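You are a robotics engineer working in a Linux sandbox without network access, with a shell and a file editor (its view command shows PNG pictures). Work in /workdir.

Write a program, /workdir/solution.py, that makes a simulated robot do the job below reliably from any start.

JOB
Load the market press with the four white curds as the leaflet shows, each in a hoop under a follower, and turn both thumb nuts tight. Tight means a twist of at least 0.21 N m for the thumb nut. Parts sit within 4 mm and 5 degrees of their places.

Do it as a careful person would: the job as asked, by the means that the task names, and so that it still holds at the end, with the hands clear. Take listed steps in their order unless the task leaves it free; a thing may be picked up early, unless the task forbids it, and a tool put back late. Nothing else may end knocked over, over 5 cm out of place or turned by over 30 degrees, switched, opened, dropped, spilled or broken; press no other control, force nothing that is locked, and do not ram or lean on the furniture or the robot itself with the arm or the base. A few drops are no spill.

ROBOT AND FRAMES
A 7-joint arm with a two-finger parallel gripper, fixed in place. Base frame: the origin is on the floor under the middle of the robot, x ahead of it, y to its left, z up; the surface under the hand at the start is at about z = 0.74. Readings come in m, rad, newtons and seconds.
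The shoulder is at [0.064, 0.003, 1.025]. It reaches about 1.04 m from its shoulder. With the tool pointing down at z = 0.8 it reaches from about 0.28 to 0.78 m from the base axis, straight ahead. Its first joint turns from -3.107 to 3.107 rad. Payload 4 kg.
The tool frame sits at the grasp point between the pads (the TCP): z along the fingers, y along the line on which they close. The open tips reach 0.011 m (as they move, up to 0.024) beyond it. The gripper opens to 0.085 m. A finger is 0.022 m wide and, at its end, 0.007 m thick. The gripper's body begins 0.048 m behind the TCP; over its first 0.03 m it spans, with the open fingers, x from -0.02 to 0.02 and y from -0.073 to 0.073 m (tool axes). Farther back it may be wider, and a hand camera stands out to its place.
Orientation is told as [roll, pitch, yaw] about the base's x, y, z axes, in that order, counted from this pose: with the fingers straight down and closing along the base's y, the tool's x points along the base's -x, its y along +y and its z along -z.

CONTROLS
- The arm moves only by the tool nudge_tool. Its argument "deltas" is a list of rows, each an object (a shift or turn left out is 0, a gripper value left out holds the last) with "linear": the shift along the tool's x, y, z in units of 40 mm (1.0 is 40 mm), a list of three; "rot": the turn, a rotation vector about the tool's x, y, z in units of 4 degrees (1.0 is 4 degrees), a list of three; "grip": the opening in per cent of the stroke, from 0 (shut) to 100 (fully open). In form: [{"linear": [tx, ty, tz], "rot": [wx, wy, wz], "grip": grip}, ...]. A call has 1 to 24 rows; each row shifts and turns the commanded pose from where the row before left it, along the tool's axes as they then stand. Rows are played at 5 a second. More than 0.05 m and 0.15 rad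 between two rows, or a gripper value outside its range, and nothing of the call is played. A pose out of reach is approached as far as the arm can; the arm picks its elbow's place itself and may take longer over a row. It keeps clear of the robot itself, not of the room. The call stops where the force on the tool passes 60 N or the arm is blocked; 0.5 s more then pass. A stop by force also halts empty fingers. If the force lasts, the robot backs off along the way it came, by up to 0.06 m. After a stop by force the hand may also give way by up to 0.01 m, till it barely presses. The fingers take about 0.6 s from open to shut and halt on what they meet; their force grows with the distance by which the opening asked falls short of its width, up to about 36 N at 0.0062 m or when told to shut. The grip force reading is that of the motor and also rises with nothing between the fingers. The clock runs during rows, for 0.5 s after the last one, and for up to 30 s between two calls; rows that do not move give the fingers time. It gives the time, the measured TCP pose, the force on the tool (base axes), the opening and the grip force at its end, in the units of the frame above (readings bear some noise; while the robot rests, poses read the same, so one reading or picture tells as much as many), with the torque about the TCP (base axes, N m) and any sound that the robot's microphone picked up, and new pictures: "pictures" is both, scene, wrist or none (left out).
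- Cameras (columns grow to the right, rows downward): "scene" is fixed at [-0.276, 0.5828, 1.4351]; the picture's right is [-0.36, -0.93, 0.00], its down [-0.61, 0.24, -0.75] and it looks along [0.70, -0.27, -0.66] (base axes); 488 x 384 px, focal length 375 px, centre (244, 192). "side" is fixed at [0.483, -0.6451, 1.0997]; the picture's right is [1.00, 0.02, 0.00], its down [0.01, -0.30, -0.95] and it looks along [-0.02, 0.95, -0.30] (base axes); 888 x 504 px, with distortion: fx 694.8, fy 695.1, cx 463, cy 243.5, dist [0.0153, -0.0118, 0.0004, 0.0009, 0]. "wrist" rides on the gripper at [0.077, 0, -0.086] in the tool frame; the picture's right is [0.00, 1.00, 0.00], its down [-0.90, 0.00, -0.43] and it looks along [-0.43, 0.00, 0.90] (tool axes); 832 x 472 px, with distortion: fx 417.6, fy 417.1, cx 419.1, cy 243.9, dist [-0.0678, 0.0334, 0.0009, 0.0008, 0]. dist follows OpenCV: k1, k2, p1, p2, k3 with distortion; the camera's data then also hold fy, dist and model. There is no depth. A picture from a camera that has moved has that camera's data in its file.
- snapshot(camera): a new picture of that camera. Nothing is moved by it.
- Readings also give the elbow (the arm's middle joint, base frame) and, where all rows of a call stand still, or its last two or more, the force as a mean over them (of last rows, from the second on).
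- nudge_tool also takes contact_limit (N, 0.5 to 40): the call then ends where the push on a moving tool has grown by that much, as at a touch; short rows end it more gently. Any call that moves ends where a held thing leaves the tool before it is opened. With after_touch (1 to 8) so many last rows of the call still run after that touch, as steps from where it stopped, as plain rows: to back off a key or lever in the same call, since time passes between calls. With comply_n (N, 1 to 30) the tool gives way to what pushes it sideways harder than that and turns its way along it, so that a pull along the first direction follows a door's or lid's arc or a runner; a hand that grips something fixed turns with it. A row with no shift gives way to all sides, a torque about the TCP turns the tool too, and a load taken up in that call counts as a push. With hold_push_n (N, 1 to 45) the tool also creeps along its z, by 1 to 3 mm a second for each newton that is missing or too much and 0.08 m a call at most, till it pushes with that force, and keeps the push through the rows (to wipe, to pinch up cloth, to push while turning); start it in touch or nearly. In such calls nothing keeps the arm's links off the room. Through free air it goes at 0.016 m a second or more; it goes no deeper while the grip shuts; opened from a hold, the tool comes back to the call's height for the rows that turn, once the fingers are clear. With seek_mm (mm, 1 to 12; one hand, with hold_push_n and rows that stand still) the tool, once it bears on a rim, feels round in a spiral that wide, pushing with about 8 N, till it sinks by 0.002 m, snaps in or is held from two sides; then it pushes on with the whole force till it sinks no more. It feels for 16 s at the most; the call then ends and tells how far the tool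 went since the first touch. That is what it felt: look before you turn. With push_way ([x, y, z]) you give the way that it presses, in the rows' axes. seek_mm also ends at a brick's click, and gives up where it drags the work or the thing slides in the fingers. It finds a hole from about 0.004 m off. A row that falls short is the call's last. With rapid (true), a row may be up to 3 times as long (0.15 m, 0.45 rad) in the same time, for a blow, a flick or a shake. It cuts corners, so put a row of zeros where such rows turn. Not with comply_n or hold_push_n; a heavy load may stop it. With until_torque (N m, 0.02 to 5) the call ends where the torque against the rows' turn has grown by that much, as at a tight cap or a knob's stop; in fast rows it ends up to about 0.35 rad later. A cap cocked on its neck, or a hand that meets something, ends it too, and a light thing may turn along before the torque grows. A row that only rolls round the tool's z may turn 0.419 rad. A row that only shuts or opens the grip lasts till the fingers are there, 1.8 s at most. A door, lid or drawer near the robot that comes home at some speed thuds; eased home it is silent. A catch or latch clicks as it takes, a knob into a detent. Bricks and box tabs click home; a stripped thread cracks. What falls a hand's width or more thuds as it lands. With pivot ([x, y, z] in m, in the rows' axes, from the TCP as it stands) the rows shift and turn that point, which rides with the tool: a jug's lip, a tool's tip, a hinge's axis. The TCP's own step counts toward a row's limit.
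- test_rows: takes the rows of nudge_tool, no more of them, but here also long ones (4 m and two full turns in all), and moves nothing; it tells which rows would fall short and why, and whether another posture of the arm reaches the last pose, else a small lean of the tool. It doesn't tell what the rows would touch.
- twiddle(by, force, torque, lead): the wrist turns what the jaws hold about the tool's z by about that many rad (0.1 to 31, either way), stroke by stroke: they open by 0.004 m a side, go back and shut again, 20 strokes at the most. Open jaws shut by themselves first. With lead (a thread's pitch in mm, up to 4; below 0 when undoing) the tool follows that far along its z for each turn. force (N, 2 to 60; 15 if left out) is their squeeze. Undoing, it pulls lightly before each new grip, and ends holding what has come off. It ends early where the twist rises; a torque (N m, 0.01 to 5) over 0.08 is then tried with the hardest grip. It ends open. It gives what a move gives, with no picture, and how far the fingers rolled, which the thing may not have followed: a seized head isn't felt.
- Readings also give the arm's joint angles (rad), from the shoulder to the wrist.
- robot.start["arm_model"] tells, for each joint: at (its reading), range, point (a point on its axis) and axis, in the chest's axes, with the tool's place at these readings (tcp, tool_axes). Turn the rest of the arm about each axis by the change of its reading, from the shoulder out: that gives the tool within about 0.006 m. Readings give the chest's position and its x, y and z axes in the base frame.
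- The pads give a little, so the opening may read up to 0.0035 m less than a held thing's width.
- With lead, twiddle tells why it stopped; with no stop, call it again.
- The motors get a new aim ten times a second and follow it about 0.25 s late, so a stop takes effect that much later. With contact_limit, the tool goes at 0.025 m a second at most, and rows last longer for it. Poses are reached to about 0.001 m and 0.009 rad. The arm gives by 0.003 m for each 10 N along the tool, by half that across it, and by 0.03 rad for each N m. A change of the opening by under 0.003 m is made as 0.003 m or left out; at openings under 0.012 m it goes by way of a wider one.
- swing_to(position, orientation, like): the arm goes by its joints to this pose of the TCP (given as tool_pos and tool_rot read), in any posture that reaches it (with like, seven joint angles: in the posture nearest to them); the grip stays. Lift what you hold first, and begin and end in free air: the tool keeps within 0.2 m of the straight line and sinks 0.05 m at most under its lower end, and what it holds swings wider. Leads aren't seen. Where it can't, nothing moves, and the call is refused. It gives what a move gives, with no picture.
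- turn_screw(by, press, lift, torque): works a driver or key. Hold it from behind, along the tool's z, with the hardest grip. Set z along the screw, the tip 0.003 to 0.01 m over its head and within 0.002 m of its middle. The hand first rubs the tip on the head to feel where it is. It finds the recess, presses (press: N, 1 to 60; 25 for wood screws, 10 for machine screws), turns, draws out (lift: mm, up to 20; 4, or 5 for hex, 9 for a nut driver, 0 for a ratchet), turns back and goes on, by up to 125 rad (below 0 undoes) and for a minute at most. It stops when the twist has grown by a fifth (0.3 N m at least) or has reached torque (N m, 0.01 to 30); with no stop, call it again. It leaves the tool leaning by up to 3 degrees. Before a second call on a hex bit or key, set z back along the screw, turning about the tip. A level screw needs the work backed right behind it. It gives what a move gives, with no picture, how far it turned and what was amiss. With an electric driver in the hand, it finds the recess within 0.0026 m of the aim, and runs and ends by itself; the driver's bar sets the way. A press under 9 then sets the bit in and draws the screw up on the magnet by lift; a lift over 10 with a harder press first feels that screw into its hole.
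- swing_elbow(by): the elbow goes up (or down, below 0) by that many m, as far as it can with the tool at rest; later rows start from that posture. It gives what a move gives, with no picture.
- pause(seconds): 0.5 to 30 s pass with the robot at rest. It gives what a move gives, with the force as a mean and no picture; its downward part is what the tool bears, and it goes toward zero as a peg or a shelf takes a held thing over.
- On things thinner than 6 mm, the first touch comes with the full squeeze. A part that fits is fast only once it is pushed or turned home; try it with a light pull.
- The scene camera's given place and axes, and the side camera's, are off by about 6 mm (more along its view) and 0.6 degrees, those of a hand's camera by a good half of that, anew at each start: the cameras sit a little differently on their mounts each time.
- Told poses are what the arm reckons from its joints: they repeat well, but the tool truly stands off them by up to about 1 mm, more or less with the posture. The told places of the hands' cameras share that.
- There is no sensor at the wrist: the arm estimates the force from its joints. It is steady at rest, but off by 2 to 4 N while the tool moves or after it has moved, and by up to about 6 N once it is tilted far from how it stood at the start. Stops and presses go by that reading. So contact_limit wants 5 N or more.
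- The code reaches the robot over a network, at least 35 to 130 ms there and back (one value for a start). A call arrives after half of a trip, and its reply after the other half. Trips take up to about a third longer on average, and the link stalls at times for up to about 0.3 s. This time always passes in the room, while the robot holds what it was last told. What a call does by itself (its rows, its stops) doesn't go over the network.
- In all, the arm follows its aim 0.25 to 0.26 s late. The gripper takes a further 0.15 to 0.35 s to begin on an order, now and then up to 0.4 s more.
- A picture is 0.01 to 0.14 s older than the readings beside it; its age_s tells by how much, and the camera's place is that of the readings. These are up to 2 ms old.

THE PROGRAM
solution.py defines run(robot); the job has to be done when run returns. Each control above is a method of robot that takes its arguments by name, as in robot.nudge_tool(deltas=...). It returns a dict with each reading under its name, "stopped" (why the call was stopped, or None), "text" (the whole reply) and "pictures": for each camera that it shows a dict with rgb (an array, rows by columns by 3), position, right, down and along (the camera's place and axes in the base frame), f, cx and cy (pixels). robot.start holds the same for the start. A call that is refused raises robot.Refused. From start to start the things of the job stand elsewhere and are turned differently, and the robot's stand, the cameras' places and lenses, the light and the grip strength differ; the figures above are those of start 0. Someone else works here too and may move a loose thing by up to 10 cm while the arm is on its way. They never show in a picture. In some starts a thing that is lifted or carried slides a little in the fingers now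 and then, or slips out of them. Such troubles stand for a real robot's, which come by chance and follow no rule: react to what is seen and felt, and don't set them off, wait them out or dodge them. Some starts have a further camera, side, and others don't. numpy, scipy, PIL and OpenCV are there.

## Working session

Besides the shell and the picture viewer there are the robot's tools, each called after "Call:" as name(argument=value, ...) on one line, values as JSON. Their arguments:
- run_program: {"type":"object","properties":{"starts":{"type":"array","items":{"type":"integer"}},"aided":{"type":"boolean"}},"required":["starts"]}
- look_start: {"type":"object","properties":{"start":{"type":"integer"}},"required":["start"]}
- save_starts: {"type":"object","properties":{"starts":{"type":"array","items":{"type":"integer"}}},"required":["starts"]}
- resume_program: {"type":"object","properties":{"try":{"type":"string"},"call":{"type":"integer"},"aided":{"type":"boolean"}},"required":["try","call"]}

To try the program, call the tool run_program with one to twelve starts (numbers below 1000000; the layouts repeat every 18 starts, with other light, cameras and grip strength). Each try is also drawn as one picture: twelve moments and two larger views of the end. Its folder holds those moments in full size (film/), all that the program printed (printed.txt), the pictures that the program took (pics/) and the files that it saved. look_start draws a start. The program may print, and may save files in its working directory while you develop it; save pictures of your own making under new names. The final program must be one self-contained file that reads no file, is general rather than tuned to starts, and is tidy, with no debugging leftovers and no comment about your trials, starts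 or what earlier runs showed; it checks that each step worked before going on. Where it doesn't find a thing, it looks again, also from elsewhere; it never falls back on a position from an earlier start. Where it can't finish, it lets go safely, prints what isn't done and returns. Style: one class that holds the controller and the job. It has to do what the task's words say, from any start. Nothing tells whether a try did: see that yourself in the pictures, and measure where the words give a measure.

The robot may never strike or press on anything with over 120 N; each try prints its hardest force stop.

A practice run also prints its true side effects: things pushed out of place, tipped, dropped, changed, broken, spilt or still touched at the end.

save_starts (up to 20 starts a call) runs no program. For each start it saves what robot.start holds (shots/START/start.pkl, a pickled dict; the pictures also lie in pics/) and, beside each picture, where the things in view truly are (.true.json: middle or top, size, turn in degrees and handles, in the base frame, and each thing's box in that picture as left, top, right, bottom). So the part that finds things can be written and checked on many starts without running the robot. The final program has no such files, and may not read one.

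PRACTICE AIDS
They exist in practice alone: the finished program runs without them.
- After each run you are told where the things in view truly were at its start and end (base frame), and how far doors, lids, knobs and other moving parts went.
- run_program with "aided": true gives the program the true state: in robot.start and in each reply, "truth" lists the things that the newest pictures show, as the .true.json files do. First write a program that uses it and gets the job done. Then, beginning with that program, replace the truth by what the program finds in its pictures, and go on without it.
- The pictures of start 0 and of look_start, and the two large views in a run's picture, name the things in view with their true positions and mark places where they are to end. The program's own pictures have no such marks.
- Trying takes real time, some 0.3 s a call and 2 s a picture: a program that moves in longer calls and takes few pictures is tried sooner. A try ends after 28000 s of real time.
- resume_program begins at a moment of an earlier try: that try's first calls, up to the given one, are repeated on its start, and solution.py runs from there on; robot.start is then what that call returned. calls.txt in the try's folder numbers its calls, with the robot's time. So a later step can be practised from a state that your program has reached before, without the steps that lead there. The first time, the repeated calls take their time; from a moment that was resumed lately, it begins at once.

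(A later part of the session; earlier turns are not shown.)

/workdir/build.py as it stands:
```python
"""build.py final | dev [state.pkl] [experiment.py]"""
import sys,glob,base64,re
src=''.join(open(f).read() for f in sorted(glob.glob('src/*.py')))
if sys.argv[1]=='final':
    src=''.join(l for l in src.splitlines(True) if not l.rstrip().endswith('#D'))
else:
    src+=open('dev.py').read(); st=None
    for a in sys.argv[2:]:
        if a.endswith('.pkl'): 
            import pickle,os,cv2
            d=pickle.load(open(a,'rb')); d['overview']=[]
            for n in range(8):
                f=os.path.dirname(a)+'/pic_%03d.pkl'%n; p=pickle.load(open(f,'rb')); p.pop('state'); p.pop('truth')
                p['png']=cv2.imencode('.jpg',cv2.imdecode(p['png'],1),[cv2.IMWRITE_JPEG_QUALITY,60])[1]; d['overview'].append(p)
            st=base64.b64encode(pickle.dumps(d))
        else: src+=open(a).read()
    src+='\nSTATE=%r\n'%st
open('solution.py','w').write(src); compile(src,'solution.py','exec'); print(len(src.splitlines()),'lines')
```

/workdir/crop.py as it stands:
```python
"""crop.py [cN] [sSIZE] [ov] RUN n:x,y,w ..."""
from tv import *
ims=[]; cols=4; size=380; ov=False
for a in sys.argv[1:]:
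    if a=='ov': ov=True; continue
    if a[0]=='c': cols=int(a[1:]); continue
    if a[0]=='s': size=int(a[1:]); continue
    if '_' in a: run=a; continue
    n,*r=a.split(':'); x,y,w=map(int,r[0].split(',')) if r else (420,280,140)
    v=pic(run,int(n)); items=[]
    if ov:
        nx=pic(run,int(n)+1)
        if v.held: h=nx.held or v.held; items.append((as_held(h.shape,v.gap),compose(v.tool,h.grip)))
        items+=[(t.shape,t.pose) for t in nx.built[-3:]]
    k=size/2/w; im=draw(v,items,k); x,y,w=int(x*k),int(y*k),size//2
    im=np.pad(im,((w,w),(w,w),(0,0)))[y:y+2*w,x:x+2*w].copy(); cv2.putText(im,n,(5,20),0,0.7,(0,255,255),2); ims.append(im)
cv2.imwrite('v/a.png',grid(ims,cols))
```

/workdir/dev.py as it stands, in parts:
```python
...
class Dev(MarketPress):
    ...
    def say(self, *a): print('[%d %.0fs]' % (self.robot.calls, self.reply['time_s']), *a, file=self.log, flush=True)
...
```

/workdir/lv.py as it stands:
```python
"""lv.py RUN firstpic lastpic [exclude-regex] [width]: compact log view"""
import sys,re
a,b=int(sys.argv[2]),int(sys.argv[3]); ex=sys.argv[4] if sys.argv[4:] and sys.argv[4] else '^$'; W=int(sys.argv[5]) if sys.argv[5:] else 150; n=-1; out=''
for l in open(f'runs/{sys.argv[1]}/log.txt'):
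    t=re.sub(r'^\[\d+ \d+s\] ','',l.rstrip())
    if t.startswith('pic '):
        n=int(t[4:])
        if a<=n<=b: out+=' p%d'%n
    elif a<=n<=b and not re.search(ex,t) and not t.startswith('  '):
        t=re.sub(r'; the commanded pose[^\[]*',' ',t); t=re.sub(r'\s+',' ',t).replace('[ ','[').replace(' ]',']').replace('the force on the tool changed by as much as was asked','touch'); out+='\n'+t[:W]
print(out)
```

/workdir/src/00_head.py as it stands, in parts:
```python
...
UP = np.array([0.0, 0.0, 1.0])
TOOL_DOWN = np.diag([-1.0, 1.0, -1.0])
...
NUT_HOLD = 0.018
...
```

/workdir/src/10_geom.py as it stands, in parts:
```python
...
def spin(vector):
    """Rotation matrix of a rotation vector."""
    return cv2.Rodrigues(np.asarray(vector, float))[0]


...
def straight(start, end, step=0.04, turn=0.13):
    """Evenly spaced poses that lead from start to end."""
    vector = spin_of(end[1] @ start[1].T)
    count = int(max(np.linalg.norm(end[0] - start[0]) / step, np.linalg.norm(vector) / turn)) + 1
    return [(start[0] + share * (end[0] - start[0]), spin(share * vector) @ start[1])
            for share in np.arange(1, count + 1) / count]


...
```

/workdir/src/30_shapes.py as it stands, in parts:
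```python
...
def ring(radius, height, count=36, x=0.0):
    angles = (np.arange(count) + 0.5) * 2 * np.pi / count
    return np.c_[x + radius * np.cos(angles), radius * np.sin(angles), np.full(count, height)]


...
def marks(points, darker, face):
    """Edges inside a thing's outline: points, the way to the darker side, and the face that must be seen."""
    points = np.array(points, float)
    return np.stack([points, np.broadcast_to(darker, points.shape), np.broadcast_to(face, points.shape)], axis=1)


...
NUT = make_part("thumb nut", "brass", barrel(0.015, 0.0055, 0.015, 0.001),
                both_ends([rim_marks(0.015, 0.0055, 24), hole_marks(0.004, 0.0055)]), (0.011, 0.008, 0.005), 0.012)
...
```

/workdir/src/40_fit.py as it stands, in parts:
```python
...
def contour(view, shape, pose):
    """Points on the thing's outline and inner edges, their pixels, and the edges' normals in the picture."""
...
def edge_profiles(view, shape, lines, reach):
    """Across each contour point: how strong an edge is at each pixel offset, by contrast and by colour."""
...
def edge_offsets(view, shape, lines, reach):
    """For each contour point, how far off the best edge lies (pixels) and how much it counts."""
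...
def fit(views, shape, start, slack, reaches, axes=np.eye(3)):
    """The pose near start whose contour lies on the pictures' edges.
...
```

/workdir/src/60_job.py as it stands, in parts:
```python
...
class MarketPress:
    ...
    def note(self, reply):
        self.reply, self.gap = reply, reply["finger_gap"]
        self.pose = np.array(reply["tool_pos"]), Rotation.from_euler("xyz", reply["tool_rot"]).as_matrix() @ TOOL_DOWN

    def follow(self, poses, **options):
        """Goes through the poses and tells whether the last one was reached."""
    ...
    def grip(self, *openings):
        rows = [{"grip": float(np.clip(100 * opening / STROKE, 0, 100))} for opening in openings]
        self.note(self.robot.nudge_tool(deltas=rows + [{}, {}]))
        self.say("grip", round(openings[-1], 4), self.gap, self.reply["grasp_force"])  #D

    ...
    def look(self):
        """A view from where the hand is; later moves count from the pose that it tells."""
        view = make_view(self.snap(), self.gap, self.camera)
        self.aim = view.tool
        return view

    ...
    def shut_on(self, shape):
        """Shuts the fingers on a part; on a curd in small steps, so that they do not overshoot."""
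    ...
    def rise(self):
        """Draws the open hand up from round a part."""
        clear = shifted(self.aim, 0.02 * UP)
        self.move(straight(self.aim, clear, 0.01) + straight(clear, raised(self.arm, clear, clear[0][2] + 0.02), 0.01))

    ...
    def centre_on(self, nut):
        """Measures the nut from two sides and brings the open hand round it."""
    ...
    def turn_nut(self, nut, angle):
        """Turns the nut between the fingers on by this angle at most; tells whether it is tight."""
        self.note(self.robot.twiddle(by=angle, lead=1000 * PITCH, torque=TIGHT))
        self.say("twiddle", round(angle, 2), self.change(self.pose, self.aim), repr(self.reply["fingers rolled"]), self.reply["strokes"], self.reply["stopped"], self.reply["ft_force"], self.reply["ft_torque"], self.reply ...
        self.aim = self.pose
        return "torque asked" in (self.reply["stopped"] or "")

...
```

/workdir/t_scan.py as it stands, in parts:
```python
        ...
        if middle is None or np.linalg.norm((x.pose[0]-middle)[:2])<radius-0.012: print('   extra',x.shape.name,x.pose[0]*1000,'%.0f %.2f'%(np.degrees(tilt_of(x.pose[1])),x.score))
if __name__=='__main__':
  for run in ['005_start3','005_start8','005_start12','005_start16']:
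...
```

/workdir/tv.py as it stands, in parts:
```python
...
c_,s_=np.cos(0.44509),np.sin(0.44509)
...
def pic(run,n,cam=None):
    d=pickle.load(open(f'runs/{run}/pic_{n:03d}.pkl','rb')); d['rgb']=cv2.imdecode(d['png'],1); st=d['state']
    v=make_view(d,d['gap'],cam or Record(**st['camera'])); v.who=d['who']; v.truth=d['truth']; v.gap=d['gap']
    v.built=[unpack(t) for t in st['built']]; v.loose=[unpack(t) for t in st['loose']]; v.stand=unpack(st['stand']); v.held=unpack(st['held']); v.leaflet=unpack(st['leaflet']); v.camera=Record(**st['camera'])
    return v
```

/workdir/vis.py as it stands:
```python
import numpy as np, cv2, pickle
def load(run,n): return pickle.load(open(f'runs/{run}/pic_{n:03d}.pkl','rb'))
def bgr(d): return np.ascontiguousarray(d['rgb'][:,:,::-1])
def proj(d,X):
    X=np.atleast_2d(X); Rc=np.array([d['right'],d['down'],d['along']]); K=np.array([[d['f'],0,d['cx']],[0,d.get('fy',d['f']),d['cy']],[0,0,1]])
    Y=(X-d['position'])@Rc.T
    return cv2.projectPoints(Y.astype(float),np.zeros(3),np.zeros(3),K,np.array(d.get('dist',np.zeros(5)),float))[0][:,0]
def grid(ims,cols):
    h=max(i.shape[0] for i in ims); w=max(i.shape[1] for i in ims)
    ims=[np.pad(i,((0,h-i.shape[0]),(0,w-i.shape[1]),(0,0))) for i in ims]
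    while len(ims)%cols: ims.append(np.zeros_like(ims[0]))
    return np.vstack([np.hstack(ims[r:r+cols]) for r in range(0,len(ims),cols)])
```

```bash
cd /workdir && python3 lv.py 018_start8 225 330 "^in hand|^grip 0.04|^centre" 110 | tr '\n' '|' | cut -c1-6000; echo; python3 - <<'E'
import pickle,glob
d=pickle.load(open(glob.glob('/workdir/shots/*/start.pkl')[0],'rb')); print(d.keys()); print(d['arm_model']['range']); print(d['text'][:1500])
E
grep -rhi "sound\|heard" runs/01[2-7]*/log.txt | cut -c1-400 | head -5
```

```text
 p225|stand [-0.1 0.1 0.] [-0. 0. -0.5] 0.79|error [-82.1 86.7 -52.] [0.1 0.2 -0.] p226|stand [0.1 -0.3 -0.] [-0. 0. 0.2] 0.79|error [0. -0.5 -12.7] [-0. -0. 0.2] p227|stand [-0.1 -0.1 -0.] [-0. 0. 0.] 0.81|error [-0.3 -0.2 0.5] [-0.1 -0. 0.1]|lowered True [-0.4 0.7 0.2] [0. -0. -0.2] [0.1, 0.9, -0.3] p228|above 0.1 p229 p230|placed [-0.2 -0.4 -1.3] [0.2 -0.4 0.] 0.89|==== step 17 real 1692 p231 p232|nut [525.83 374.191 962.579] [0.5 0.8 0.3] [0. 0. 0.] 0.82 p233|grip 0.018 0.0295 43.6|twiddle 18.85 [0.7 0.8 -1.9] [0.2 0.8 -90.] 14.137 6 None [2.3, -0.4, 0.3] [-0.03, 0.22, -0.13] None p234 p235|nut [526.054 374.193 959.529] [0.2 0. -3.1] [-0. 0. -0.] 0.83 p236|twiddle 18.85 [-0.1 0.7 -3.3] [0.8 -0.3 139.5] 16.406 6 None [-0.9, 1.2, -0.8] [-0.2, -0.43, -0.2] None p237 p238|nut [526.162 374.058 956.091] [0.1 -0.1 -3.4] [0. -0. -0.] 0.84 p239|twiddle 5.98 [-0.1 1.7 -1.1] [0. 0.4 -162.6] 5.969 3 None [0.6, 1.1, -1.5] [-0.27, -0.17, -0.22] None p240 p241|nut [526.213 374.113 955.027] [0.1 0.1 -1.1] [-0. 0. 0.] 0.88 p242 p243 p244|nut [382.874 240.495 963.129] [1.1 0.7 0.7] [0. -0. -0.] 0.84 p245|grip 0.018 0.0295 43.5|twiddle 18.85 [0.4 0.8 -2.] [0.4 -0.1 -80.3] 13.963 5 None [0.1, -0.4, -1.8] [-0.04, -0.15, -0.12] None p246 p247|nut [382.829 240.25 959.72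] [-0. -0.2 -3.4] [0. -0. 0.] 0.84 p248 p249|twiddle 18.85 [-0.4 0.8 -1.5] [1. -0.3 -166.1] 13.125 6 None [-0.9, 1.7, -0.5] [-0.56, -0.33, -0.04] None p250 p251|nut [382.738 240.457 957.217] [-0.1 0.2 -2.5] [0. -0. -0.] 0.82 p252|twiddle 11.63 [-0.5 0.5 -0.1] [0.2 -0.6 -146.9] 3.508 3 the twist at the wrist rose to the torque asked for [0 p253 p254|nut [525.997 373.844 955.239] [-0.2 -0.3 0.2] [0. 0. -0.] 0.88|twiddle 2.5 [0.5 1.9 -0.1] [0.3 0.1 -5.] 0.017 2 the twist at the wrist rose to the torque asked for [-0.1, 1. p255 p256|nut [382.918 240.893 956.614] [0.2 0.4 -0.6] [0. -0. -0.] 0.82 p257|twiddle 2.5 [0.4 1. -0.] [0.4 -0.1 -75.2] 1.187 3 the twist at the wrist rose to the torque asked for [-0.9, 0 p258 p259|nut [525.949 374.504 955.077] [-0. 0.7 -0.2] [0. 0. 0.] 0.87|twiddle 2.5 [0.3 0.2 -0.3] [0.6 -0.4 -11.4] 0.035 2 the twist at the wrist rose to the torque asked for [-0.6, p260 p261|nut [383.225 241.582 956.333] [0.3 0.7 -0.3] [0. -0. 0.] 0.81 p262|twiddle 2.5 [0. 0.8 -0.2] [0.3 -0.3 -50.6] 1.571 3 the twist at the wrist rose to the torque asked for [-0.3, |==== step 17 real 3160 p263 p264|nut [382.867 241.411 955.855] [-0.4 -0.2 -0.5] [0. -0. 0.] 0.86|grip 0.018 0.0301 43.7 p265 p266|STAIR -0.08 0.19 -0.11 0.01 -0.14 -0.14 -0.42 0.20 0.71 0.54 0.57 0.19 0.54 0.40 0.38 0.0301 p267|open [0.06, -0.12, -0.12] p268 p269|nut [526.605 374.724 955.305] [0.7 0.2 0.2] [0. -0. 0.] 0.85 p270 p271 p272|grip 0.018 0.0288 44.0 p273 p274|STAIR -0.51 -0.40 0.05 -0.01 -0.08 0.22 0.06 -0.05 0.32 -0.17 0.28 -0.03 -0.09 -0.19 0.29 0.0281 p275|open [-0.02, -0.25, -0.28] p276 p277|nut [383.473 241.976 955.715] [0.6 0.6 -0.1] [0. -0. -0.] 0.82 p278|twiddle 3.0 [-1. -1.9 0.2] [-0.3 0.2 176.5] 3.002 3 None [-0.3, 0.1, -0.2] [-0.16, -0.23, -0.26] None p279 p280|nut [528.238 372.921 955.434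] [1.6 -1.8 0.1] [0. 0. 0.] 0.86 p281|twiddle 3.0 [-0.6 -0. -0.1] [-0.4 -0.3 -39.] 1.326 2 the twist at the wrist rose to the torque asked for [-0.8 p282 p283|nut [382.351 241.881 955.922] [-1.1 -0.1 0.2] [0. -0. 0.] 0.81 p284|grip 0.018 0.0295 43.8 p285 p286|STAIR -0.03 0.07 -0.02 0.12 0.05 -0.06 -0.20 -0.07 -0.25 -0.15 -0.05 -0.14 -0.05 0.31 0.36 0.0295 p287|open [-0.14, -0.16, -0.04] p288 p289|nut [528.398 372.202 955.354] [0.2 -0.7 -0.1] [0. -0. 0.] 0.88 p290 p291|grip 0.018 0.0288 44.3 p292 p293|STAIR 0.00 0.14 0.00 0.05 0.05 0.16 0.19 -0.02 -0.22 0.03 -0.12 0.01 -0.03 -0.35 -0.23 0.0295 p294|open [0.14, -0.18, -0.06]|end real 4518|

dict_keys(['stopped', 'text', 'time_s', 'tool_pos', 'tool_rot', 'ft_force', 'ft_torque', 'finger_gap', 'grasp_force', 'joint angles', 'elbow', 'chest position', 'chest axes', 'pictures', 'arm_model'])
[[-3.05433, 3.05433], [-2.19911, 2.19911], [-3.05433, 3.05433], [0.03491, 2.53073], [-3.05433, 3.05433], [-2.04204, 2.04204], [-3.05433, 3.05433]]
time_s: 0.0
tool_pos: [0.3488, 0.2987, 1.0706]
tool_rot: [0.0, 0.002, -0.002]
ft_force: [0.0, 0.0, 0.0]
ft_torque: [0.0, 0.0, 0.0]
finger_gap: 0.0851
grasp_force: 0.0
joint angles: [0.756, 0.257, -0.056, 1.482, 0.014, 1.405, 2.327]
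elbow: [0.1409, 0.0691, 1.4321]
chest position: [-0.0002, 0.0001, 1.0246]
chest axes: [[1.0, 0.0, 0.0], [0.0, 1.0, 0.0], [0.0, 0.0, 1.0]]
[675 900s] TW time_s: 899.5 | tool_pos: [0.3698, 0.2317, 0.9889] | tool_rot: [0.016, 0.026, -2.281] | ft_force: [-1.1, 1.2, 0.0] | mean force: [-1.16, 1.02, 0.0] | ft_torque: [-0.07, -0.28, 0.05] | finger_gap: 0.0 | grasp_force: 19.7 | joint angles: [0.644, 0.227, -0.002, 1.792, 0.01, 1.093, 0.209] | elbow: [0.1389, 0.053, 1.435] | chest position: [0.0002, -0.0, 1.0248] | chest axes: [[1.0, 0.0, 0
```

```bash
cd /workdir && cat > t_ang.py <<'E'
from tv import *
def nut_angle(v,pose):
    sh=Record(**{**vars(NUT),'pieces':[],'colour':None,'marks':marks(ring(0.0147,0.0055,144),ring(1,0,144),UP)})
    for it in range(2):
        L=contour(v,sh,pose); c,_,free=edge_profiles(v,Record(**{**vars(sh),'name':'curd'}),L,4)
        b=np.clip(c.argmax(1),1,7); r=np.arange(len(b)); a0,a1,a2=c[r,b-1],c[r,b],c[r,b+1]
        off=b-4+np.clip(0.5*(a2-a0)/np.maximum(2*a1-a0-a2,1e-6),-.5,.5); w=free*a1/(a1+0.7)
        d=L.points-pose[0]; th=np.arctan2(d[:,1],d[:,0])
        A=np.c_[np.ones(len(th)),np.cos(th),np.sin(th),np.cos(2*th),np.sin(2*th),np.cos(12*th),np.sin(12*th)]
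        ww=w.copy()
        for _ in range(4):
            x=np.linalg.lstsq(A*ww[:,None],off*ww,rcond=None)[0]; ww=w/np.sqrt(1+((off-A@x)/0.5)**2)
    return np.degrees(np.arctan2(x[6],x[5]))/12%30,np.hypot(x[5],x[6])
if __name__=='__main__':
  run=sys.argv[1]
  for n in range(int(sys.argv[2]),int(sys.argv[3])+1):
    v=pic(run,n); p=(v.tool[0]-NUT_HOLD*UP,np.eye(3)); nut=min(v.built[-2:],key=lambda t:np.linalg.norm(t.pose[0]-p[0]))
    p=fit([v],NUT,nut.pose,(0.003,0.003,0.0003,0.003,0.003,0.01),(20,12,8,5,3,3))
    a,m=nut_angle(v,p); yaw=np.degrees(np.arctan2(v.tool[1][1,1],v.tool[1][0,1]))
    print(n,v.who[-2],'nut%d'%v.built[-2:].index(nut) if 0 else int(nut is v.built[-1]),'ang %.1f amp %.2f tool %.1f (%.1f) gap %.1f'%(a,m,yaw,yaw%30,v.gap*1000))
E
python3 t_ang.py 018_start8 250 294; python3 t_ang.py 018_start5 239 269
```

```text
250 centre_on 0 ang 7.2 amp 0.55 tool -105.1 (14.9) gap 44.8
251 centre_on 0 ang 7.6 amp 0.53 tool -1.6 (28.4) gap 44.8
252 centre_on 0 ang 7.3 amp 0.56 tool -1.6 (28.4) gap 44.8
253 centre_on 1 ang 28.8 amp 0.54 tool -102.5 (17.5) gap 45.2
254 centre_on 1 ang 28.7 amp 0.56 tool 0.0 (0.0) gap 45.2
255 centre_on 0 ang 28.3 amp 0.56 tool -105.1 (14.9) gap 44.8
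256 centre_on 0 ang 28.7 amp 0.57 tool -1.8 (28.2) gap 44.8
257 centre_on 0 ang 28.8 amp 0.53 tool -1.8 (28.2) gap 44.8
258 centre_on 1 ang 4.3 amp 0.61 tool -102.7 (17.3) gap 44.8
259 centre_on 1 ang 4.5 amp 0.57 tool 0.1 (0.1) gap 44.8
260 centre_on 0 ang 14.4 amp 0.49 tool -104.8 (15.2) gap 43.9
261 centre_on 0 ang 14.3 amp 0.60 tool -1.9 (28.1) gap 43.9
262 centre_on 0 ang 14.7 amp 0.57 tool -1.9 (28.1) gap 43.9
263 centre_on 0 ang 15.6 amp 0.53 tool -104.6 (15.4) gap 43.6
264 centre_on 0 ang 15.3 amp 0.57 tool -1.8 (28.2) gap 43.6
265 stair 0 ang 15.2 amp 0.61 tool -1.9 (28.1) gap 30.1
266 stair 0 ang 15.7 amp 0.51 tool -16.8 (13.2) gap 28.4
267 stair 0 ang 15.8 amp 0.59 tool -41.6 (18.4) gap 30.1
268 centre_on 1 ang 15.5 amp 0.66 tool -103.1 (16.9) gap 43.9
269 centre_on 1 ang 16.0 amp 0.66 tool 0.3 (0.3) gap 43.9
270 centre_on 1 ang 15.8 amp 0.62 tool 0.3 (0.3) gap 43.9
271 centre_on 1 ang 15.8 amp 0.64 tool 0.3 (0.3) gap 43.9
272 centre_on 1 ang 15.7 amp 0.62 tool 0.3 (0.3) gap 43.9
273 stair 1 ang 16.8 amp 0.62 tool -0.0 (30.0) gap 28.8
274 stair 1 ang 9.8 amp 0.61 tool -13.6 (16.4) gap 28.1
275 stair 1 ang 15.1 amp 0.50 tool -39.3 (20.7) gap 28.1
276 centre_on 0 ang 27.3 amp 0.61 tool -105.2 (14.8) gap 43.9
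277 centre_on 0 ang 27.9 amp 0.55 tool -1.7 (28.3) gap 43.9
278 centre_on 0 ang 28.0 amp 0.55 tool -1.7 (28.3) gap 43.9
279 centre_on 1 ang 16.9 amp 0.65 tool -102.8 (17.2) gap 44.8
280 centre_on 1 ang 16.0 amp 0.65 tool 0.1 (0.1) gap 44.8
281 centre_on 1 ang 16.3 amp 0.63 tool 0.0 (0.0) gap 44.8
282 centre_on 0 ang 5.0 amp 0.57 tool -104.7 (15.3) gap 43.2
283 centre_on 0 ang 5.6 amp 0.59 tool -1.6 (28.4) gap 43.2
284 centre_on 0 ang 5.3 amp 0.56 tool -1.6 (28.4) gap 43.2
285 stair 0 ang 4.0 amp 0.54 tool -1.4 (28.6) gap 29.5
286 stair 0 ang 20.1 amp 0.53 tool -15.7 (14.3) gap 29.5
287 stair 0 ang 26.5 amp 0.50 tool -41.4 (18.6) gap 29.5
288 centre_on 1 ang 14.6 amp 0.56 tool -103.3 (16.7) gap 43.6
289 centre_on 1 ang 15.0 amp 0.58 tool -0.0 (30.0) gap 43.6
290 centre_on 1 ang 15.0 amp 0.62 tool -0.0 (30.0) gap 43.6
291 centre_on 1 ang 14.9 amp 0.64 tool -0.0 (30.0) gap 43.6
292 stair 1 ang 14.9 amp 0.66 tool 0.4 (0.4) gap 28.8
293 stair 1 ang 4.1 amp 0.60 tool -13.7 (16.3) gap 29.2
294 stair 1 ang 1.2 amp 0.54 tool -40.4 (19.6) gap 29.2
239 centre_on 0 ang 22.2 amp 0.33 tool -87.7 (2.3) gap 44.0
240 centre_on 0 ang 24.3 amp 0.38 tool 15.5 (15.5) gap 44.0
241 centre_on 0 ang 22.1 amp 0.62 tool 15.0 (15.0) gap 44.0
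242 centre_on 0 ang 22.3 amp 0.60 tool 15.0 (15.0) gap 44.0
243 centre_on 0 ang 22.3 amp 0.63 tool 15.3 (15.3) gap 44.0
244 centre_on 1 ang 13.5 amp 0.60 tool -89.8 (0.2) gap 45.2
245 centre_on 1 ang 13.5 amp 0.64 tool 13.8 (13.8) gap 45.2
246 centre_on 1 ang 13.3 amp 0.61 tool 13.3 (13.3) gap 45.2
247 centre_on 1 ang 13.3 amp 0.66 tool 13.3 (13.3) gap 45.2
248 centre_on 0 ang 12.0 amp 0.53 tool -88.2 (1.8) gap 43.2
249 centre_on 0 ang 11.8 amp 0.57 tool 15.0 (15.0) gap 43.2
250 centre_on 0 ang 12.1 amp 0.60 tool 15.0 (15.0) gap 43.2
251 centre_on 1 ang 4.8 amp 0.63 tool -89.7 (0.3) gap 43.2
252 centre_on 1 ang 5.0 amp 0.62 tool 13.1 (13.1) gap 43.2
253 centre_on 1 ang 4.9 amp 0.63 tool 13.6 (13.6) gap 43.2
254 centre_on 1 ang 5.1 amp 0.60 tool 13.6 (13.6) gap 43.2
255 centre_on 1 ang 4.9 amp 0.62 tool 13.1 (13.1) gap 43.2
256 centre_on 0 ang 12.7 amp 0.58 tool -88.0 (2.0) gap 45.2
257 centre_on 0 ang 12.4 amp 0.56 tool 14.8 (14.8) gap 45.2
258 centre_on 0 ang 12.0 amp 0.58 tool -87.9 (2.1) gap 43.6
259 centre_on 0 ang 12.3 amp 0.59 tool 15.3 (15.3) gap 43.6
260 stair 0 ang 12.1 amp 0.60 tool 15.7 (15.7) gap 28.4
261 stair 0 ang 12.0 amp 0.52 tool 1.3 (1.3) gap 30.0
262 stair 0 ang 13.0 amp 0.57 tool -24.7 (5.3) gap 27.6
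263 centre_on 1 ang 4.7 amp 0.62 tool -90.0 (0.0) gap 44.0
264 centre_on 1 ang 4.9 amp 0.63 tool 13.5 (13.5) gap 44.0
265 centre_on 1 ang 5.1 amp 0.60 tool 13.5 (13.5) gap 44.0
266 centre_on 1 ang 5.0 amp 0.61 tool 13.0 (13.0) gap 44.0
267 stair 1 ang 4.7 amp 0.53 tool 12.9 (12.9) gap 27.6
268 stair 1 ang 21.5 amp 0.57 tool -1.1 (28.9) gap 28.0
269 stair 1 ang 0.7 amp 0.53 tool -26.5 (3.5) gap 28.8
```

```bash
cd /workdir
python3 - <<'E'
from tv import *
d=pickle.load(open('runs/018_start5/pic_235.pkl','rb')); st=d['state']; st['aim']=pic('018_start5',235).tool; print(st['calls'])
pickle.dump(st,open('runs/018_start5/state_802.pkl','wb'))
E
cat > e_rep.py <<'E'
def txt(job,tag): job.say(tag,' | '.join(l for l in job.reply['text'].splitlines() if not l.startswith(('chest','elbow'))), [k for k in job.reply])
def scene(job,name):
    cv2.imwrite(name+'.png',np.asarray(job.robot.snapshot(camera='scene')['pictures']['scene']['rgb'],np.uint8)[:,:,::-1])
def EXPERIMENT(job):
    job.shut_on(NUT); txt(job,'shut')
    job.follow(straight(job.aim, (job.aim[0], job.aim[1] @ spin(2.4 * UP))), hold_push_n=5); txt(job,'roll')
    job.grip(2 * NUT.half[1] + 0.014); txt(job,'open')
    scene(job,'s1')
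    job.turn_nut(None,6*np.pi); txt(job,'tw')
    scene(job,'s2'); job.look()
E
python3 build.py dev runs/018_start5/state_802.pkl e_rep.py
```

```text
802
1510 lines
```

Call:
resume_program(try="018_start5", call=802)

```text
start 5: the program ran to its end; ended at 1303 s after 8 calls; force stops 0; side effects: none; picture: runs/019_start5/film.png
truly, at the start (base frame, m): press stand middle [0.365, 0.404, 0.85], turned -132.0 degrees; drain plank middle [0.621, 0.122, 0.76], turned 49.0 degrees; cheese hoop middle [0.143, 0.712, 0.777], turned 91.0 degrees; white curd middle [0.404, 0.106, 0.766], turned -178.0 degrees; wooden follower middle [0.332, 0.576, 0.765], turned 130.0 degrees; cheese hoop middle [0.048, 0.657, 0.774], turned 179.0 degrees; white curd middle [0.534, 0.131, 0.769], turned -114.0 degrees; wooden follower middle [0.227, 0.509, 0.765], turned -44.0 degrees; drain plank middle [0.705, 0.091, 0.76], turned -128.0 degrees; cheese hoop middle [0.278, 0.659, 0.773], turned 172.0 degrees; white curd middle [0.558, 0.236, 0.769], turned 26.0 degrees; wooden follower middle [0.191, 0.444, 0.765], turned 166.0 degrees; cheese hoop middle [0.164, 0.571, 0.777], turned -44.0 degrees; white curd middle [0.631, 0.292, 0.769], turned 79.0 degrees; wooden follower middle [0.115, 0.492, 0.765], turned -150.0 degrees; pressing bar middle [0.054, 0.457, 0.76], turned -44.0 degrees
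truly, at the end (base frame, m): press stand middle [0.365, 0.404, 0.85], turned -132.0 degrees; drain plank middle [0.365, 0.404, 0.847], turned -131.0 degrees; cheese hoop middle [0.392, 0.434, 0.79], turned -70.0 degrees; white curd middle [0.393, 0.437, 0.876], turned 111.0 degrees; wooden follower middle [0.393, 0.436, 0.91], turned 118.0 degrees; cheese hoop middle [0.338, 0.373, 0.879], turned -140.0 degrees; white curd middle [0.34, 0.374, 0.877], turned -78.0 degrees; wooden follower middle [0.335, 0.372, 0.822], turned -106.0 degrees; drain plank middle [0.364, 0.403, 0.759], turned -132.0 degrees; cheese hoop middle [0.393, 0.436, 0.878], turned 177.0 degrees; white curd middle [0.392, 0.434, 0.788], turned 94.0 degrees; wooden follower middle [0.392, 0.434, 0.822], turned -175.0 degrees; cheese hoop middle [0.335, 0.372, 0.79], turned -116.0 degrees; white curd middle [0.334, 0.372, 0.788], turned 58.0 degrees; wooden follower middle [0.339, 0.373, 0.911], turned 167.0 degrees; pressing bar middle [0.365, 0.406, 0.936], turned -132.0 degrees
```

```bash
cd /workdir; cat runs/019_start5/log.txt | cut -c1-900; grep -n "^80[2-9] \|^81" runs/019_start5/calls.txt
```

```text
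[803 1235s] grip 0.018 0.0276 32.6
[803 1235s] shut time_s: 1234.7 | tool_pos: [0.3007, 0.3301, 0.98] | tool_rot: [-0.001, 0.003, -1.302] | ft_force: [1.6, 1.8, -0.3] | mean force: [1.6, 1.46, -0.89] | ft_torque: [-0.16, 0.05, -0.04] | finger_gap: 0.0276 | grasp_force: 32.6 | joint angles: [0.6, 0.34, -0.449, 1.707, 0.157, 1.129, 0.747] | joints allow a turn about the tool's z of: [4.189, -3.316] ['stopped', 'text', 'time_s', 'tool_pos', 'tool_rot', 'ft_force', 'mean force', 'ft_torque', 'finger_gap', 'grasp_force', 'joint angles', 'elbow', "joints allow a turn about the tool's z of", 'chest position', 'chest axes', 'pictures']
[804 1239s] roll time_s: 1239.1 | tool_pos: [0.3003, 0.3305, 0.9796] | tool_rot: [-0.002, 0.0, 2.581] | ft_force: [0.8, 0.0, 4.8] | ft_torque: [-0.32, 0.31, 0.08] | finger_gap: 0.0276 | grasp_force: 33.0 | joint angles: [0.949, 0.302, 0.016, 1.721, -0.005, 1.117, -1.494] | joints allow a turn about the tool's z of: [1.745, -5.76] ['stopped', 'text', 'time_s', 'tool_pos', 'tool_rot', 'ft_force', 'ft_torque', 'finger_gap', 'grasp_force', 'joint angles', 'elbow', "joints allow a turn about the tool's z of", 'chest position', 'chest axes', 'pictures']
[805 1241s] grip 0.044 0.044 0.1
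[805 1241s] open time_s: 1241.2 | tool_pos: [0.3003, 0.3305, 0.9796] | tool_rot: [-0.002, 0.0, 2.581] | ft_force: [2.4, 1.1, -1.1] | mean force: [2.56, 1.25, -1.02] | ft_torque: [-0.26, 0.29, 0.06] | finger_gap: 0.044 | grasp_force: 0.1 | joint angles: [0.951, 0.302, 0.016, 1.721, -0.005, 1.117, -1.494] | joints allow a turn about the tool's z of: [1.745, -5.76] ['stopped', 'text', 'time_s', 'tool_pos', 'tool_rot', 'ft_force', 'mean force', 'ft_torque', 'finger_gap', 'grasp_force', 'joint angles', 'elbow', "joints allow a turn about the tool's z of", 'chest position', 'chest axes', 'pictures']
[807 1302s] twiddle 18.85 [ 0.4  0.6 -1.5] [  0.3  -0.7 -80. ] 13.963 5 None [1.9, 1.3, -1.4] [-0.24, 0.28, 0.11] None
[807 1302s] tw time_s: 1301.6 | tool_pos: [0.3004, 0.3307, 0.9783] | tool_rot: [-0.014, -0.004, 1.185] | ft_force: [1.9, 1.3, -1.4] | mean force: [1.87, 1.3, -1.55] | ft_torque: [-0.24, 0.28, 0.11] | finger_gap: 0.042 | grasp_force: 0.0 | joint angles: [1.096, 0.3, 0.192, 1.731, -0.049, 1.108, -2.847] | fingers rolled: 13.963 | strokes: 5 ['stopped', 'text', 'time_s', 'tool_pos', 'tool_rot', 'ft_force', 'mean force', 'ft_torque', 'finger_gap', 'grasp_force', 'joint angles', 'elbow', 'chest position', 'chest axes', 'fingers rolled', 'strokes', 'pictures']
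[810 1303s] pic 0
[810 1303s] end real 430
81:81 148.3 s nudge_tool
802:802 1232.7 s snapshot
803:803 1234.7 s nudge_tool
804:804 1239.1 s nudge_tool
805:805 1241.2 s nudge_tool
806:806 1241.3 s snapshot
807:807 1301.6 s twiddle
808:808 1301.7 s snapshot
809:809 1302.8 s pause
810:810 1303.0 s snapshot
```

```bash
cd /workdir
for s in 3 5 7 8 16; do echo start $s; grep " grip 0.052 \| grip 0.035 \| grip 0.018 \| grip 0.044 0.05" runs/018_start$s/log.txt | awk '{printf "%s/%s/%s ",$4,$5,$6}'; echo; done; python3 lv.py 018_start3 0 130 "^in hand|^grip|^error|^between|^shut|^close" 150 | cut -c1-200 | head -70
```

```text
start 3
0.044/0.0559/43.1 0.044/0.0559/43.2 
start 5
0.044/0.056/35.6 0.052/0.056/16.7 0.052/0.0564/17.8 0.035/0.0468/35.8 0.035/0.0468/35.0 0.044/0.056/35.9 0.052/0.056/17.0 0.052/0.056/17.1 0.035/0.0468/35.4 0.035/0.0468/35.9 0.052/0.0524/0.1 0.018/0.028/32.7 0.018/0.03/35.5 0.018/0.0296/35.8 0.018/0.0276/32.0 0.018/0.0284/32.8 0.018/0.0276/32.1 
start 7
0.044/0.0559/44.9 0.052/0.0559/13.8 0.052/0.0557/12.2 0.035/0.0468/44.8 0.035/0.0468/44.9 0.044/0.0559/44.3 0.052/0.0545/9.0 0.052/0.0545/8.0 0.035/0.0468/45.2 0.035/0.0468/44.6 0.052/0.0523/0.0 0.018/0.03/45.0 0.018/0.03/44.4 0.018/0.03/45.2 
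start 8
0.044/0.056/43.4 0.052/0.056/13.3 0.052/0.056/13.0 0.035/0.0468/43.6 0.035/0.0464/43.0 0.044/0.0511/25.6 0.044/0.056/43.6 0.052/0.0544/8.0 0.052/0.0544/9.0 0.035/0.0464/43.8 0.035/0.0464/43.6 0.052/0.052/0.1 0.018/0.0301/44.1 0.018/0.0301/43.7 0.018/0.0295/43.6 0.018/0.0295/43.5 0.018/0.0301/43.7 0.018/0.0288/44.0 0.018/0.0295/43.8 0.018/0.0288/44.3 
start 16
0.044/0.0561/22.8 0.044/0.0561/22.8 0.052/0.0556/6.7 0.052/0.0561/7.8 0.035/0.0468/22.5 0.035/0.0468/22.8 0.044/0.0561/23.4 0.052/0.0561/8.3 0.052/0.0552/5.4 0.035/0.0464/22.7 0.035/0.0468/22.7 0.052/0.0525/0.0 0.018/0.0296/23.0 0.018/0.03/23.2 0.018/0.0288/23.0 0.018/0.03/22.3 
 p0 p1 p2 p3 p4 p5 p6 p7
stand [1.9 -1.2 -0.1] [0. -0. -0.1] 0.42
seen hoop [433 235 777] t0 1.02; hoop [434 323 777] t0 0.99; hoop [519 349 777] t0 0.99; thumb nut [371 295 760] t0 0.99; thumb nut [372 348 760] t0 0
==== step 0 real 111 p8 p9
seen plank [544 -400 757] t0 0.91; plank [425 -482 757] t0 0.90; curd [572 -304 767] t23 0.87
grasp plank 0.73 0.0063 0.08 [-0.666 0.645 0.773 -2.398 -0. 0.] [0.023 0. 0.016] [0. 0. 0.] p10 p11 p12 p13
release 0.13 0.017 0.0007 [-0.12 0.389 0.773 -0.928 -0.003 -0.002] p14 p15
stand [-0.3 -0.1 -0.1] [-0. 0. -0.3] 0.44 p16
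stand [-0. -0. -0.1] [-0. 0. -0.] 0.44 p17
stand [-0. -0. -0.1] [-0. 0. -0.] 0.44
halt stopped in row 4: touch [-0.2 -0.5 110.6] [-0.1 0.2 -0.3] [0.0, 0.3, 1.9] 0.0559
lowered False [-0.2 -0.5 210.] [-0.1 0.2 -0.3] [0.0, 0.3, 1.9] p18
above 209.5
MISHAP the plank caught on its way down p19
release 0.59 0.0093 0.0007 [-0.119 0.388 0.775 -0.936 -0.049 -0.037]
halt stopped in row 1: the held thing left the tool [-123.4 -26.1 -22.2] [0.3 0.1 -0.2] [-0.4, 0.2, 0.3] 0.0444
MISHAP the plank slipped in the fingers p20
MISHAP the plank slipped out of the fingers p21 p22
placed [-0.2 0.4 0.1] [-2.1 -1.3 -0.6] 0.09 p23 p24 p25 p26
seen hoop [434 235 779] t1 0.98; follower [346 233 755] t0 0.98; thumb nut [372 347 760] t0 0.97; thumb nut [372 294 760] t0 0.97; hoop [434 323 778]  p27 p28
seen plank [425 -482 757] t0 0.89; curd [297 -400 769] t0 0.86
grasp plank 0.21 0.05 0.08 [-0.955 0.593 0.772 1.035 -0. -0.] [0.023 0. 0.016] [0. 0. 0.] p29 p30 p31 p32
release 0.2 0.0159 0.0007 [-0.12 0.388 0.772 -0.931 -0.008 -0.01] p33 p34
stand [-0.5 -0.2 0.1] [-0. -0. -0.9] 0.33 p35
stand [0. 0. 0.1] [-0. -0. 0.] 0.33
halt None [0.1 -0.3 11.3] [0.2 -0.2 -0.1] [-4.7, 0.4, 20.1] 0.0559
MISHAP the arm did not get through (out of reach) p36
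halt None [-0.4 -0.4 -11.1] [-0. 0.3 0.] [0.6, 2.1, -1.5] 0.0559
MISHAP the arm did not get through (out of reach) p37
release 0.26 0.015 0.0007 [-0.12 0.388 0.772 -0.946 -0.013 -0.015] p38 p39
stand [-0.2 -0.1 0.1] [0. -0. 0.] 0.31 p40
stand [0. 0. 0.1] [-0. -0. 0.] 0.31
halt None [-0.3 0.1 11.4] [0.1 -0. 0.2] [-4.6, 1.4, 21.1] 0.0559
MISHAP the arm did not get through (out of reach) p41
halt None [-0.5 -0.6 -10.7] [0.1 0.2 0.] [-0.7, 0.7, -1.1] 0.0559
MISHAP the arm did not get through (out of reach) p42
release 0.32 0.0139 0.0007 [-0.121 0.388 0.772 -0.946 -0.019 -0.021] p43 p44
stand [0. 0.4 0.1] [0. -0. 0.] 0.32 p45
stand [0. -0. 0.1] [0. -0. 0.] 0.32
halt None [-0.5 -0.6 11.3] [0.2 -0.2 0.1] [-4.5, 1.1, 21.5] 0.0559
MISHAP the arm did not get through (out of reach)
Traceback (most recent call last):
RuntimeError: the plank could not be put in its place

end real 350
```

```bash
cd /workdir && cat > e_nut2.py <<'E'
def txt(job,tag): job.say(tag,job.reply['tool_pos'],'F',job.reply['ft_force'],'T',job.reply['ft_torque'],'g',job.gap,job.reply['grasp_force'],'q',job.reply['joint angles'],job.reply['stopped'],[l for l in job.reply['text'].splitlines() if 'hear' in l or 'sound' in l],'real %.0f'%(time.time()-job.t0))
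def nut_angle(v,pose):
    sh=Record(**{**vars(NUT),'name':'curd','pieces':[],'colour':None,'marks':marks(ring(0.0147,0.0055,144),ring(1,0,144),UP)})
    L=contour(v,sh,pose); off,w=edge_offsets(v,sh,L,3)
    d=L.points-pose[0]; th=np.arctan2(d[:,1],d[:,0])
    A=np.c_[np.ones(len(th)),np.cos(th),np.sin(th),np.cos(12*th),np.sin(12*th)]
    x=np.linalg.lstsq(A*w[:,None],off*w,rcond=None)[0]
    return np.arctan2(x[4],x[3])/12,np.hypot(x[3],x[4])
def see(job,nut):
    v=job.look(); p=fit([v],NUT,nut.pose,(0.003,0.003,0.0003,0.003,0.003,0.01),(12,8,5,3,3)); a,m=nut_angle(v,p)
    job.say('   nut',p[0]*1000,'ang %.1f amp %.2f'%(np.degrees(a)%30,m),'tool',v.tool[0]*1000,'%.1f'%(np.degrees(np.arctan2(v.tool[1][1,1],v.tool[1][0,1]))%30)); return a
def wrist(job,place,rot,by):
    q=np.array(job.reply['joint angles']); q[6]-=by; rot=rot@spin(by*UP)
    job.note(job.robot.swing_to(position=list(place),like=q.tolist(),orientation=Rotation.from_matrix(rot@TOOL_DOWN).as_euler('xyz').tolist())); job.aim=job.pose; txt(job,'swing %.2f'%by); return rot
def EXPERIMENT(job):
    near,far=job.built[-2:]
    job.rise(); job.centre_on(far); txt(job,'centred')
    place,rot=job.pose; place=[float(x) for x in place]
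    see(job,far)
    rot=wrist(job,place,rot,-1.0); see(job,far)
    rot=wrist(job,place,rot,4.0); see(job,far)
    rot=wrist(job,place,rot,-4.0); see(job,far)
    for opening in (0.026,0.026,0.0245,0.0245):
        job.grip(opening); txt(job,'shut'); out=[]
        for i in range(10):
            job.follow([(job.aim[0],job.aim[1]@spin(np.radians(4.5)*UP))]); out.append('%.2f/%.1f'%(job.reply['ft_torque'][2],job.gap*1000))
        job.say('STAIR',*out); job.grip(0.042); txt(job,'open'); see(job,far)
    job.rise()
E
python3 build.py dev runs/018_start5/state_802.pkl e_nut2.py
```

```text
1528 lines
```

Call:
resume_program(try="018_start5", call=802)

```text
start 5: the program ran to its end; ended at 1336 s after 80 calls; force stops 0; side effects: none; picture: runs/020_start5/film.png
truly, at the start (base frame, m): press stand middle [0.365, 0.404, 0.85], turned -132.0 degrees; drain plank middle [0.621, 0.122, 0.76], turned 49.0 degrees; cheese hoop middle [0.143, 0.712, 0.777], turned 91.0 degrees; white curd middle [0.404, 0.106, 0.766], turned -178.0 degrees; wooden follower middle [0.332, 0.576, 0.765], turned 130.0 degrees; cheese hoop middle [0.048, 0.657, 0.774], turned 179.0 degrees; white curd middle [0.534, 0.131, 0.769], turned -114.0 degrees; wooden follower middle [0.227, 0.509, 0.765], turned -44.0 degrees; drain plank middle [0.705, 0.091, 0.76], turned -128.0 degrees; cheese hoop middle [0.278, 0.659, 0.773], turned 172.0 degrees; white curd middle [0.558, 0.236, 0.769], turned 26.0 degrees; wooden follower middle [0.191, 0.444, 0.765], turned 166.0 degrees; cheese hoop middle [0.164, 0.571, 0.777], turned -44.0 degrees; white curd middle [0.631, 0.292, 0.769], turned 79.0 degrees; wooden follower middle [0.115, 0.492, 0.765], turned -150.0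 degrees; pressing bar middle [0.054, 0.457, 0.76], turned -44.0 degrees
truly, at the end (base frame, m): press stand middle [0.365, 0.404, 0.85], turned -132.0 degrees; drain plank middle [0.365, 0.403, 0.847], turned -131.0 degrees; cheese hoop middle [0.392, 0.434, 0.79], turned -70.0 degrees; wooden follower middle [0.392, 0.436, 0.91], turned 119.0 degrees; cheese hoop middle [0.338, 0.372, 0.878], turned -126.0 degrees; wooden follower middle [0.335, 0.372, 0.822], turned -106.0 degrees; drain plank middle [0.364, 0.403, 0.759], turned -132.0 degrees; cheese hoop middle [0.392, 0.436, 0.878], turned 173.0 degrees; wooden follower middle [0.391, 0.434, 0.822], turned -175.0 degrees; cheese hoop middle [0.335, 0.372, 0.79], turned -116.0 degrees; wooden follower middle [0.339, 0.373, 0.91], turned 177.0 degrees; pressing bar middle [0.365, 0.405, 0.939], turned -131.0 degrees; thumb nut middle [0.3, 0.331, 0.963], turned 81.0 degrees; thumb nut middle [0.43, 0.477, 0.951], turned -41.0 degrees; press leaflet middle [0.589, 0.597, 0.873], turned -54.0 degrees; cheese mould board middle [0.147, 0.553, 0.745], turned -44.0 degrees
```

```bash
cd /workdir; grep -v "pic [0-9]" runs/020_start5/log.txt | cut -c1-260
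```

```text
[805 1240s] grip 0.044 0.0452 0.1
[811 1248s] nut [430.372 476.069 954.085] [-0.6 -0.3 -0.1] [ 0. -0.  0.] 0.7
[811 1248s] centre [ 0.5  0.8 -0. ] [ 0.1 -0.2 -0.3]
[814 1250s] centre [-0.1 -0.2  0.1] [0.  0.3 0.2]
[814 1250s] centred [0.4308, 0.4759, 0.9724] F [1.5, 2.4, -1.7] T [-0.43, 0.21, -0.16] g 0.0452 0.0 q [0.738, 0.808, -0.41, 0.929, 0.29, 1.457, 0.749] None [] real 54
[816 1251s]    nut [431.303 476.579 954.043] ang 21.7 amp 0.66 tool [430.324 475.875 972.289] 13.9
[817 1255s] swing -1.00 [0.4308, 0.4765, 0.9728] F [1.6, 0.0, -0.9] T [-0.1, 0.34, 0.07] g 0.0448 0.1 q [0.73, 0.808, -0.431, 0.934, 0.304, 1.45, 1.733] None [] real 61
[819 1256s]    nut [431.026 477.171 954.062] ang 22.1 amp 0.61 tool [430.156 476.341 972.631] 10.8
[820 1268s] swing 4.00 [0.4307, 0.4757, 0.9729] F [2.3, 1.0, -1.1] T [-0.3, 0.34, -0.13] g 0.0452 0.1 q [0.744, 0.805, -0.393, 0.932, 0.274, 1.452, -2.243] None [] real 78
[822 1270s]    nut [429.866 476.534 954.049] ang 22.0 amp 0.51 tool [430.08  475.877 972.757] 22.1
[823 1282s] swing -4.00 [0.4311, 0.4759, 0.973] F [2.4, 1.1, -0.3] T [-0.27, 0.27, 0.0] g 0.0452 0.1 q [0.738, 0.81, -0.419, 0.929, 0.3, 1.457, 1.735] None [] real 124
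[825 1283s]    nut [431.222 477.168 954.065] ang 21.9 amp 0.64 tool [430.503 475.791 973.034] 11.3
[826 1285s] grip 0.026 0.028 6.7
[826 1285s] shut [0.4314, 0.4765, 0.9732] F [3.9, 4.0, -0.7] T [-0.34, 0.34, 0.03] g 0.028 6.7 q [0.737, 0.81, -0.421, 0.927, 0.302, 1.457, 1.744] None [] real 133
[836 1293s] STAIR -0.01/28.0 0.01/28.0 -0.03/28.0 0.01/28.0 -0.04/28.0 -0.11/28.0 -0.05/28.0 -0.06/28.0 -0.10/27.6 0.02/27.6
[837 1295s] grip 0.042 0.0424 0.1
[837 1295s] open [0.4308, 0.4757, 0.9728] F [1.0, 1.4, -0.4] T [-0.27, 0.17, 0.01] g 0.0424 0.1 q [0.792, 0.791, -0.262, 0.93, 0.176, 1.445, 1.025] None [] real 202
[839 1296s]    nut [431.305 476.805 954.051] ang 4.1 amp 0.67 tool [430.356 475.998 972.694] 26.2
[840 1298s] grip 0.026 0.0276 6.6
[840 1298s] shut [0.4313, 0.4759, 0.973] F [1.9, 1.9, -1.4] T [-0.17, 0.02, -0.01] g 0.0276 6.6 q [0.792, 0.791, -0.262, 0.93, 0.176, 1.443, 1.025] None [] real 209
[850 1306s] STAIR 0.06/27.6 0.09/27.6 0.12/27.6 0.17/27.6 0.08/27.6 0.06/27.6 0.13/27.6 0.12/27.6 0.05/27.6 0.08/27.6
[851 1307s] grip 0.042 0.0424 0.0
[851 1307s] open [0.4307, 0.4759, 0.9729] F [2.4, 1.9, -0.6] T [-0.37, 0.28, 0.04] g 0.0424 0.0 q [0.878, 0.773, -0.065, 0.939, 0.04, 1.433, 0.312] None [] real 279
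[853 1308s]    nut [431.05  476.196 954.056] ang 18.5 amp 0.61 tool [430.326 476.007 972.605] 11.0
[854 1310s] grip 0.0245 0.0276 14.4
[854 1310s] shut [0.4307, 0.4759, 0.9729] F [2.2, 1.9, -0.8] T [-0.37, 0.27, 0.04] g 0.0276 14.4 q [0.878, 0.773, -0.065, 0.939, 0.04, 1.433, 0.312] None [] real 290
[864 1318s] STAIR 0.03/27.6 0.03/27.6 0.14/27.6 0.04/27.6 0.17/27.6 0.17/27.6 0.13/27.6 0.06/27.6 -0.06/27.6 0.05/27.6
[865 1320s] grip 0.042 0.0424 0.0
[865 1320s] open [0.4305, 0.4764, 0.9729] F [1.5, 2.4, 0.7] T [-0.48, 0.09, 0.04] g 0.0424 0.0 q [0.948, 0.768, 0.099, 0.946, -0.075, 1.431, -0.412] None [] real 367
[867 1321s]    nut [430.785 476.035 954.075] ang 3.5 amp 0.59 tool [430.131 476.51  972.565] 25.9
[868 1323s] grip 0.0245 0.0276 14.5
[868 1323s] shut [0.4305, 0.4765, 0.9729] F [1.4, 2.6, 0.6] T [-0.51, 0.07, 0.06] g 0.0276 14.5 q [0.948, 0.768, 0.099, 0.946, -0.075, 1.431, -0.412] None [] real 389
[878 1331s] STAIR 0.06/27.6 0.05/27.6 0.14/27.6 0.13/27.6 0.02/27.6 -0.03/27.6 0.04/27.6 0.16/27.6 0.13/27.6 0.03/27.6
[879 1333s] grip 0.042 0.0424 0.1
[879 1333s] open [0.4306, 0.4759, 0.9727] F [-0.2, 0.2, 0.1] T [-0.15, -0.02, 0.03] g 0.0424 0.1 q [1.014, 0.771, 0.26, 0.951, -0.188, 1.44, -1.127] None [] real 459
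[881 1334s]    nut [430.118 476.045 954.07 ] ang 19.5 amp 0.63 tool [430.203 475.873 972.395] 11.2
[882 1336s] end real 476
```

```bash
cd /workdir && python3 crop.py c4 s480 018_start8 264:420,350,75 265:420,350,75 266:420,350,75 267:420,350,75 276:420,350,75 273:420,350,75 274:420,350,75 275:420,350,75
```

```text
(no output)
```

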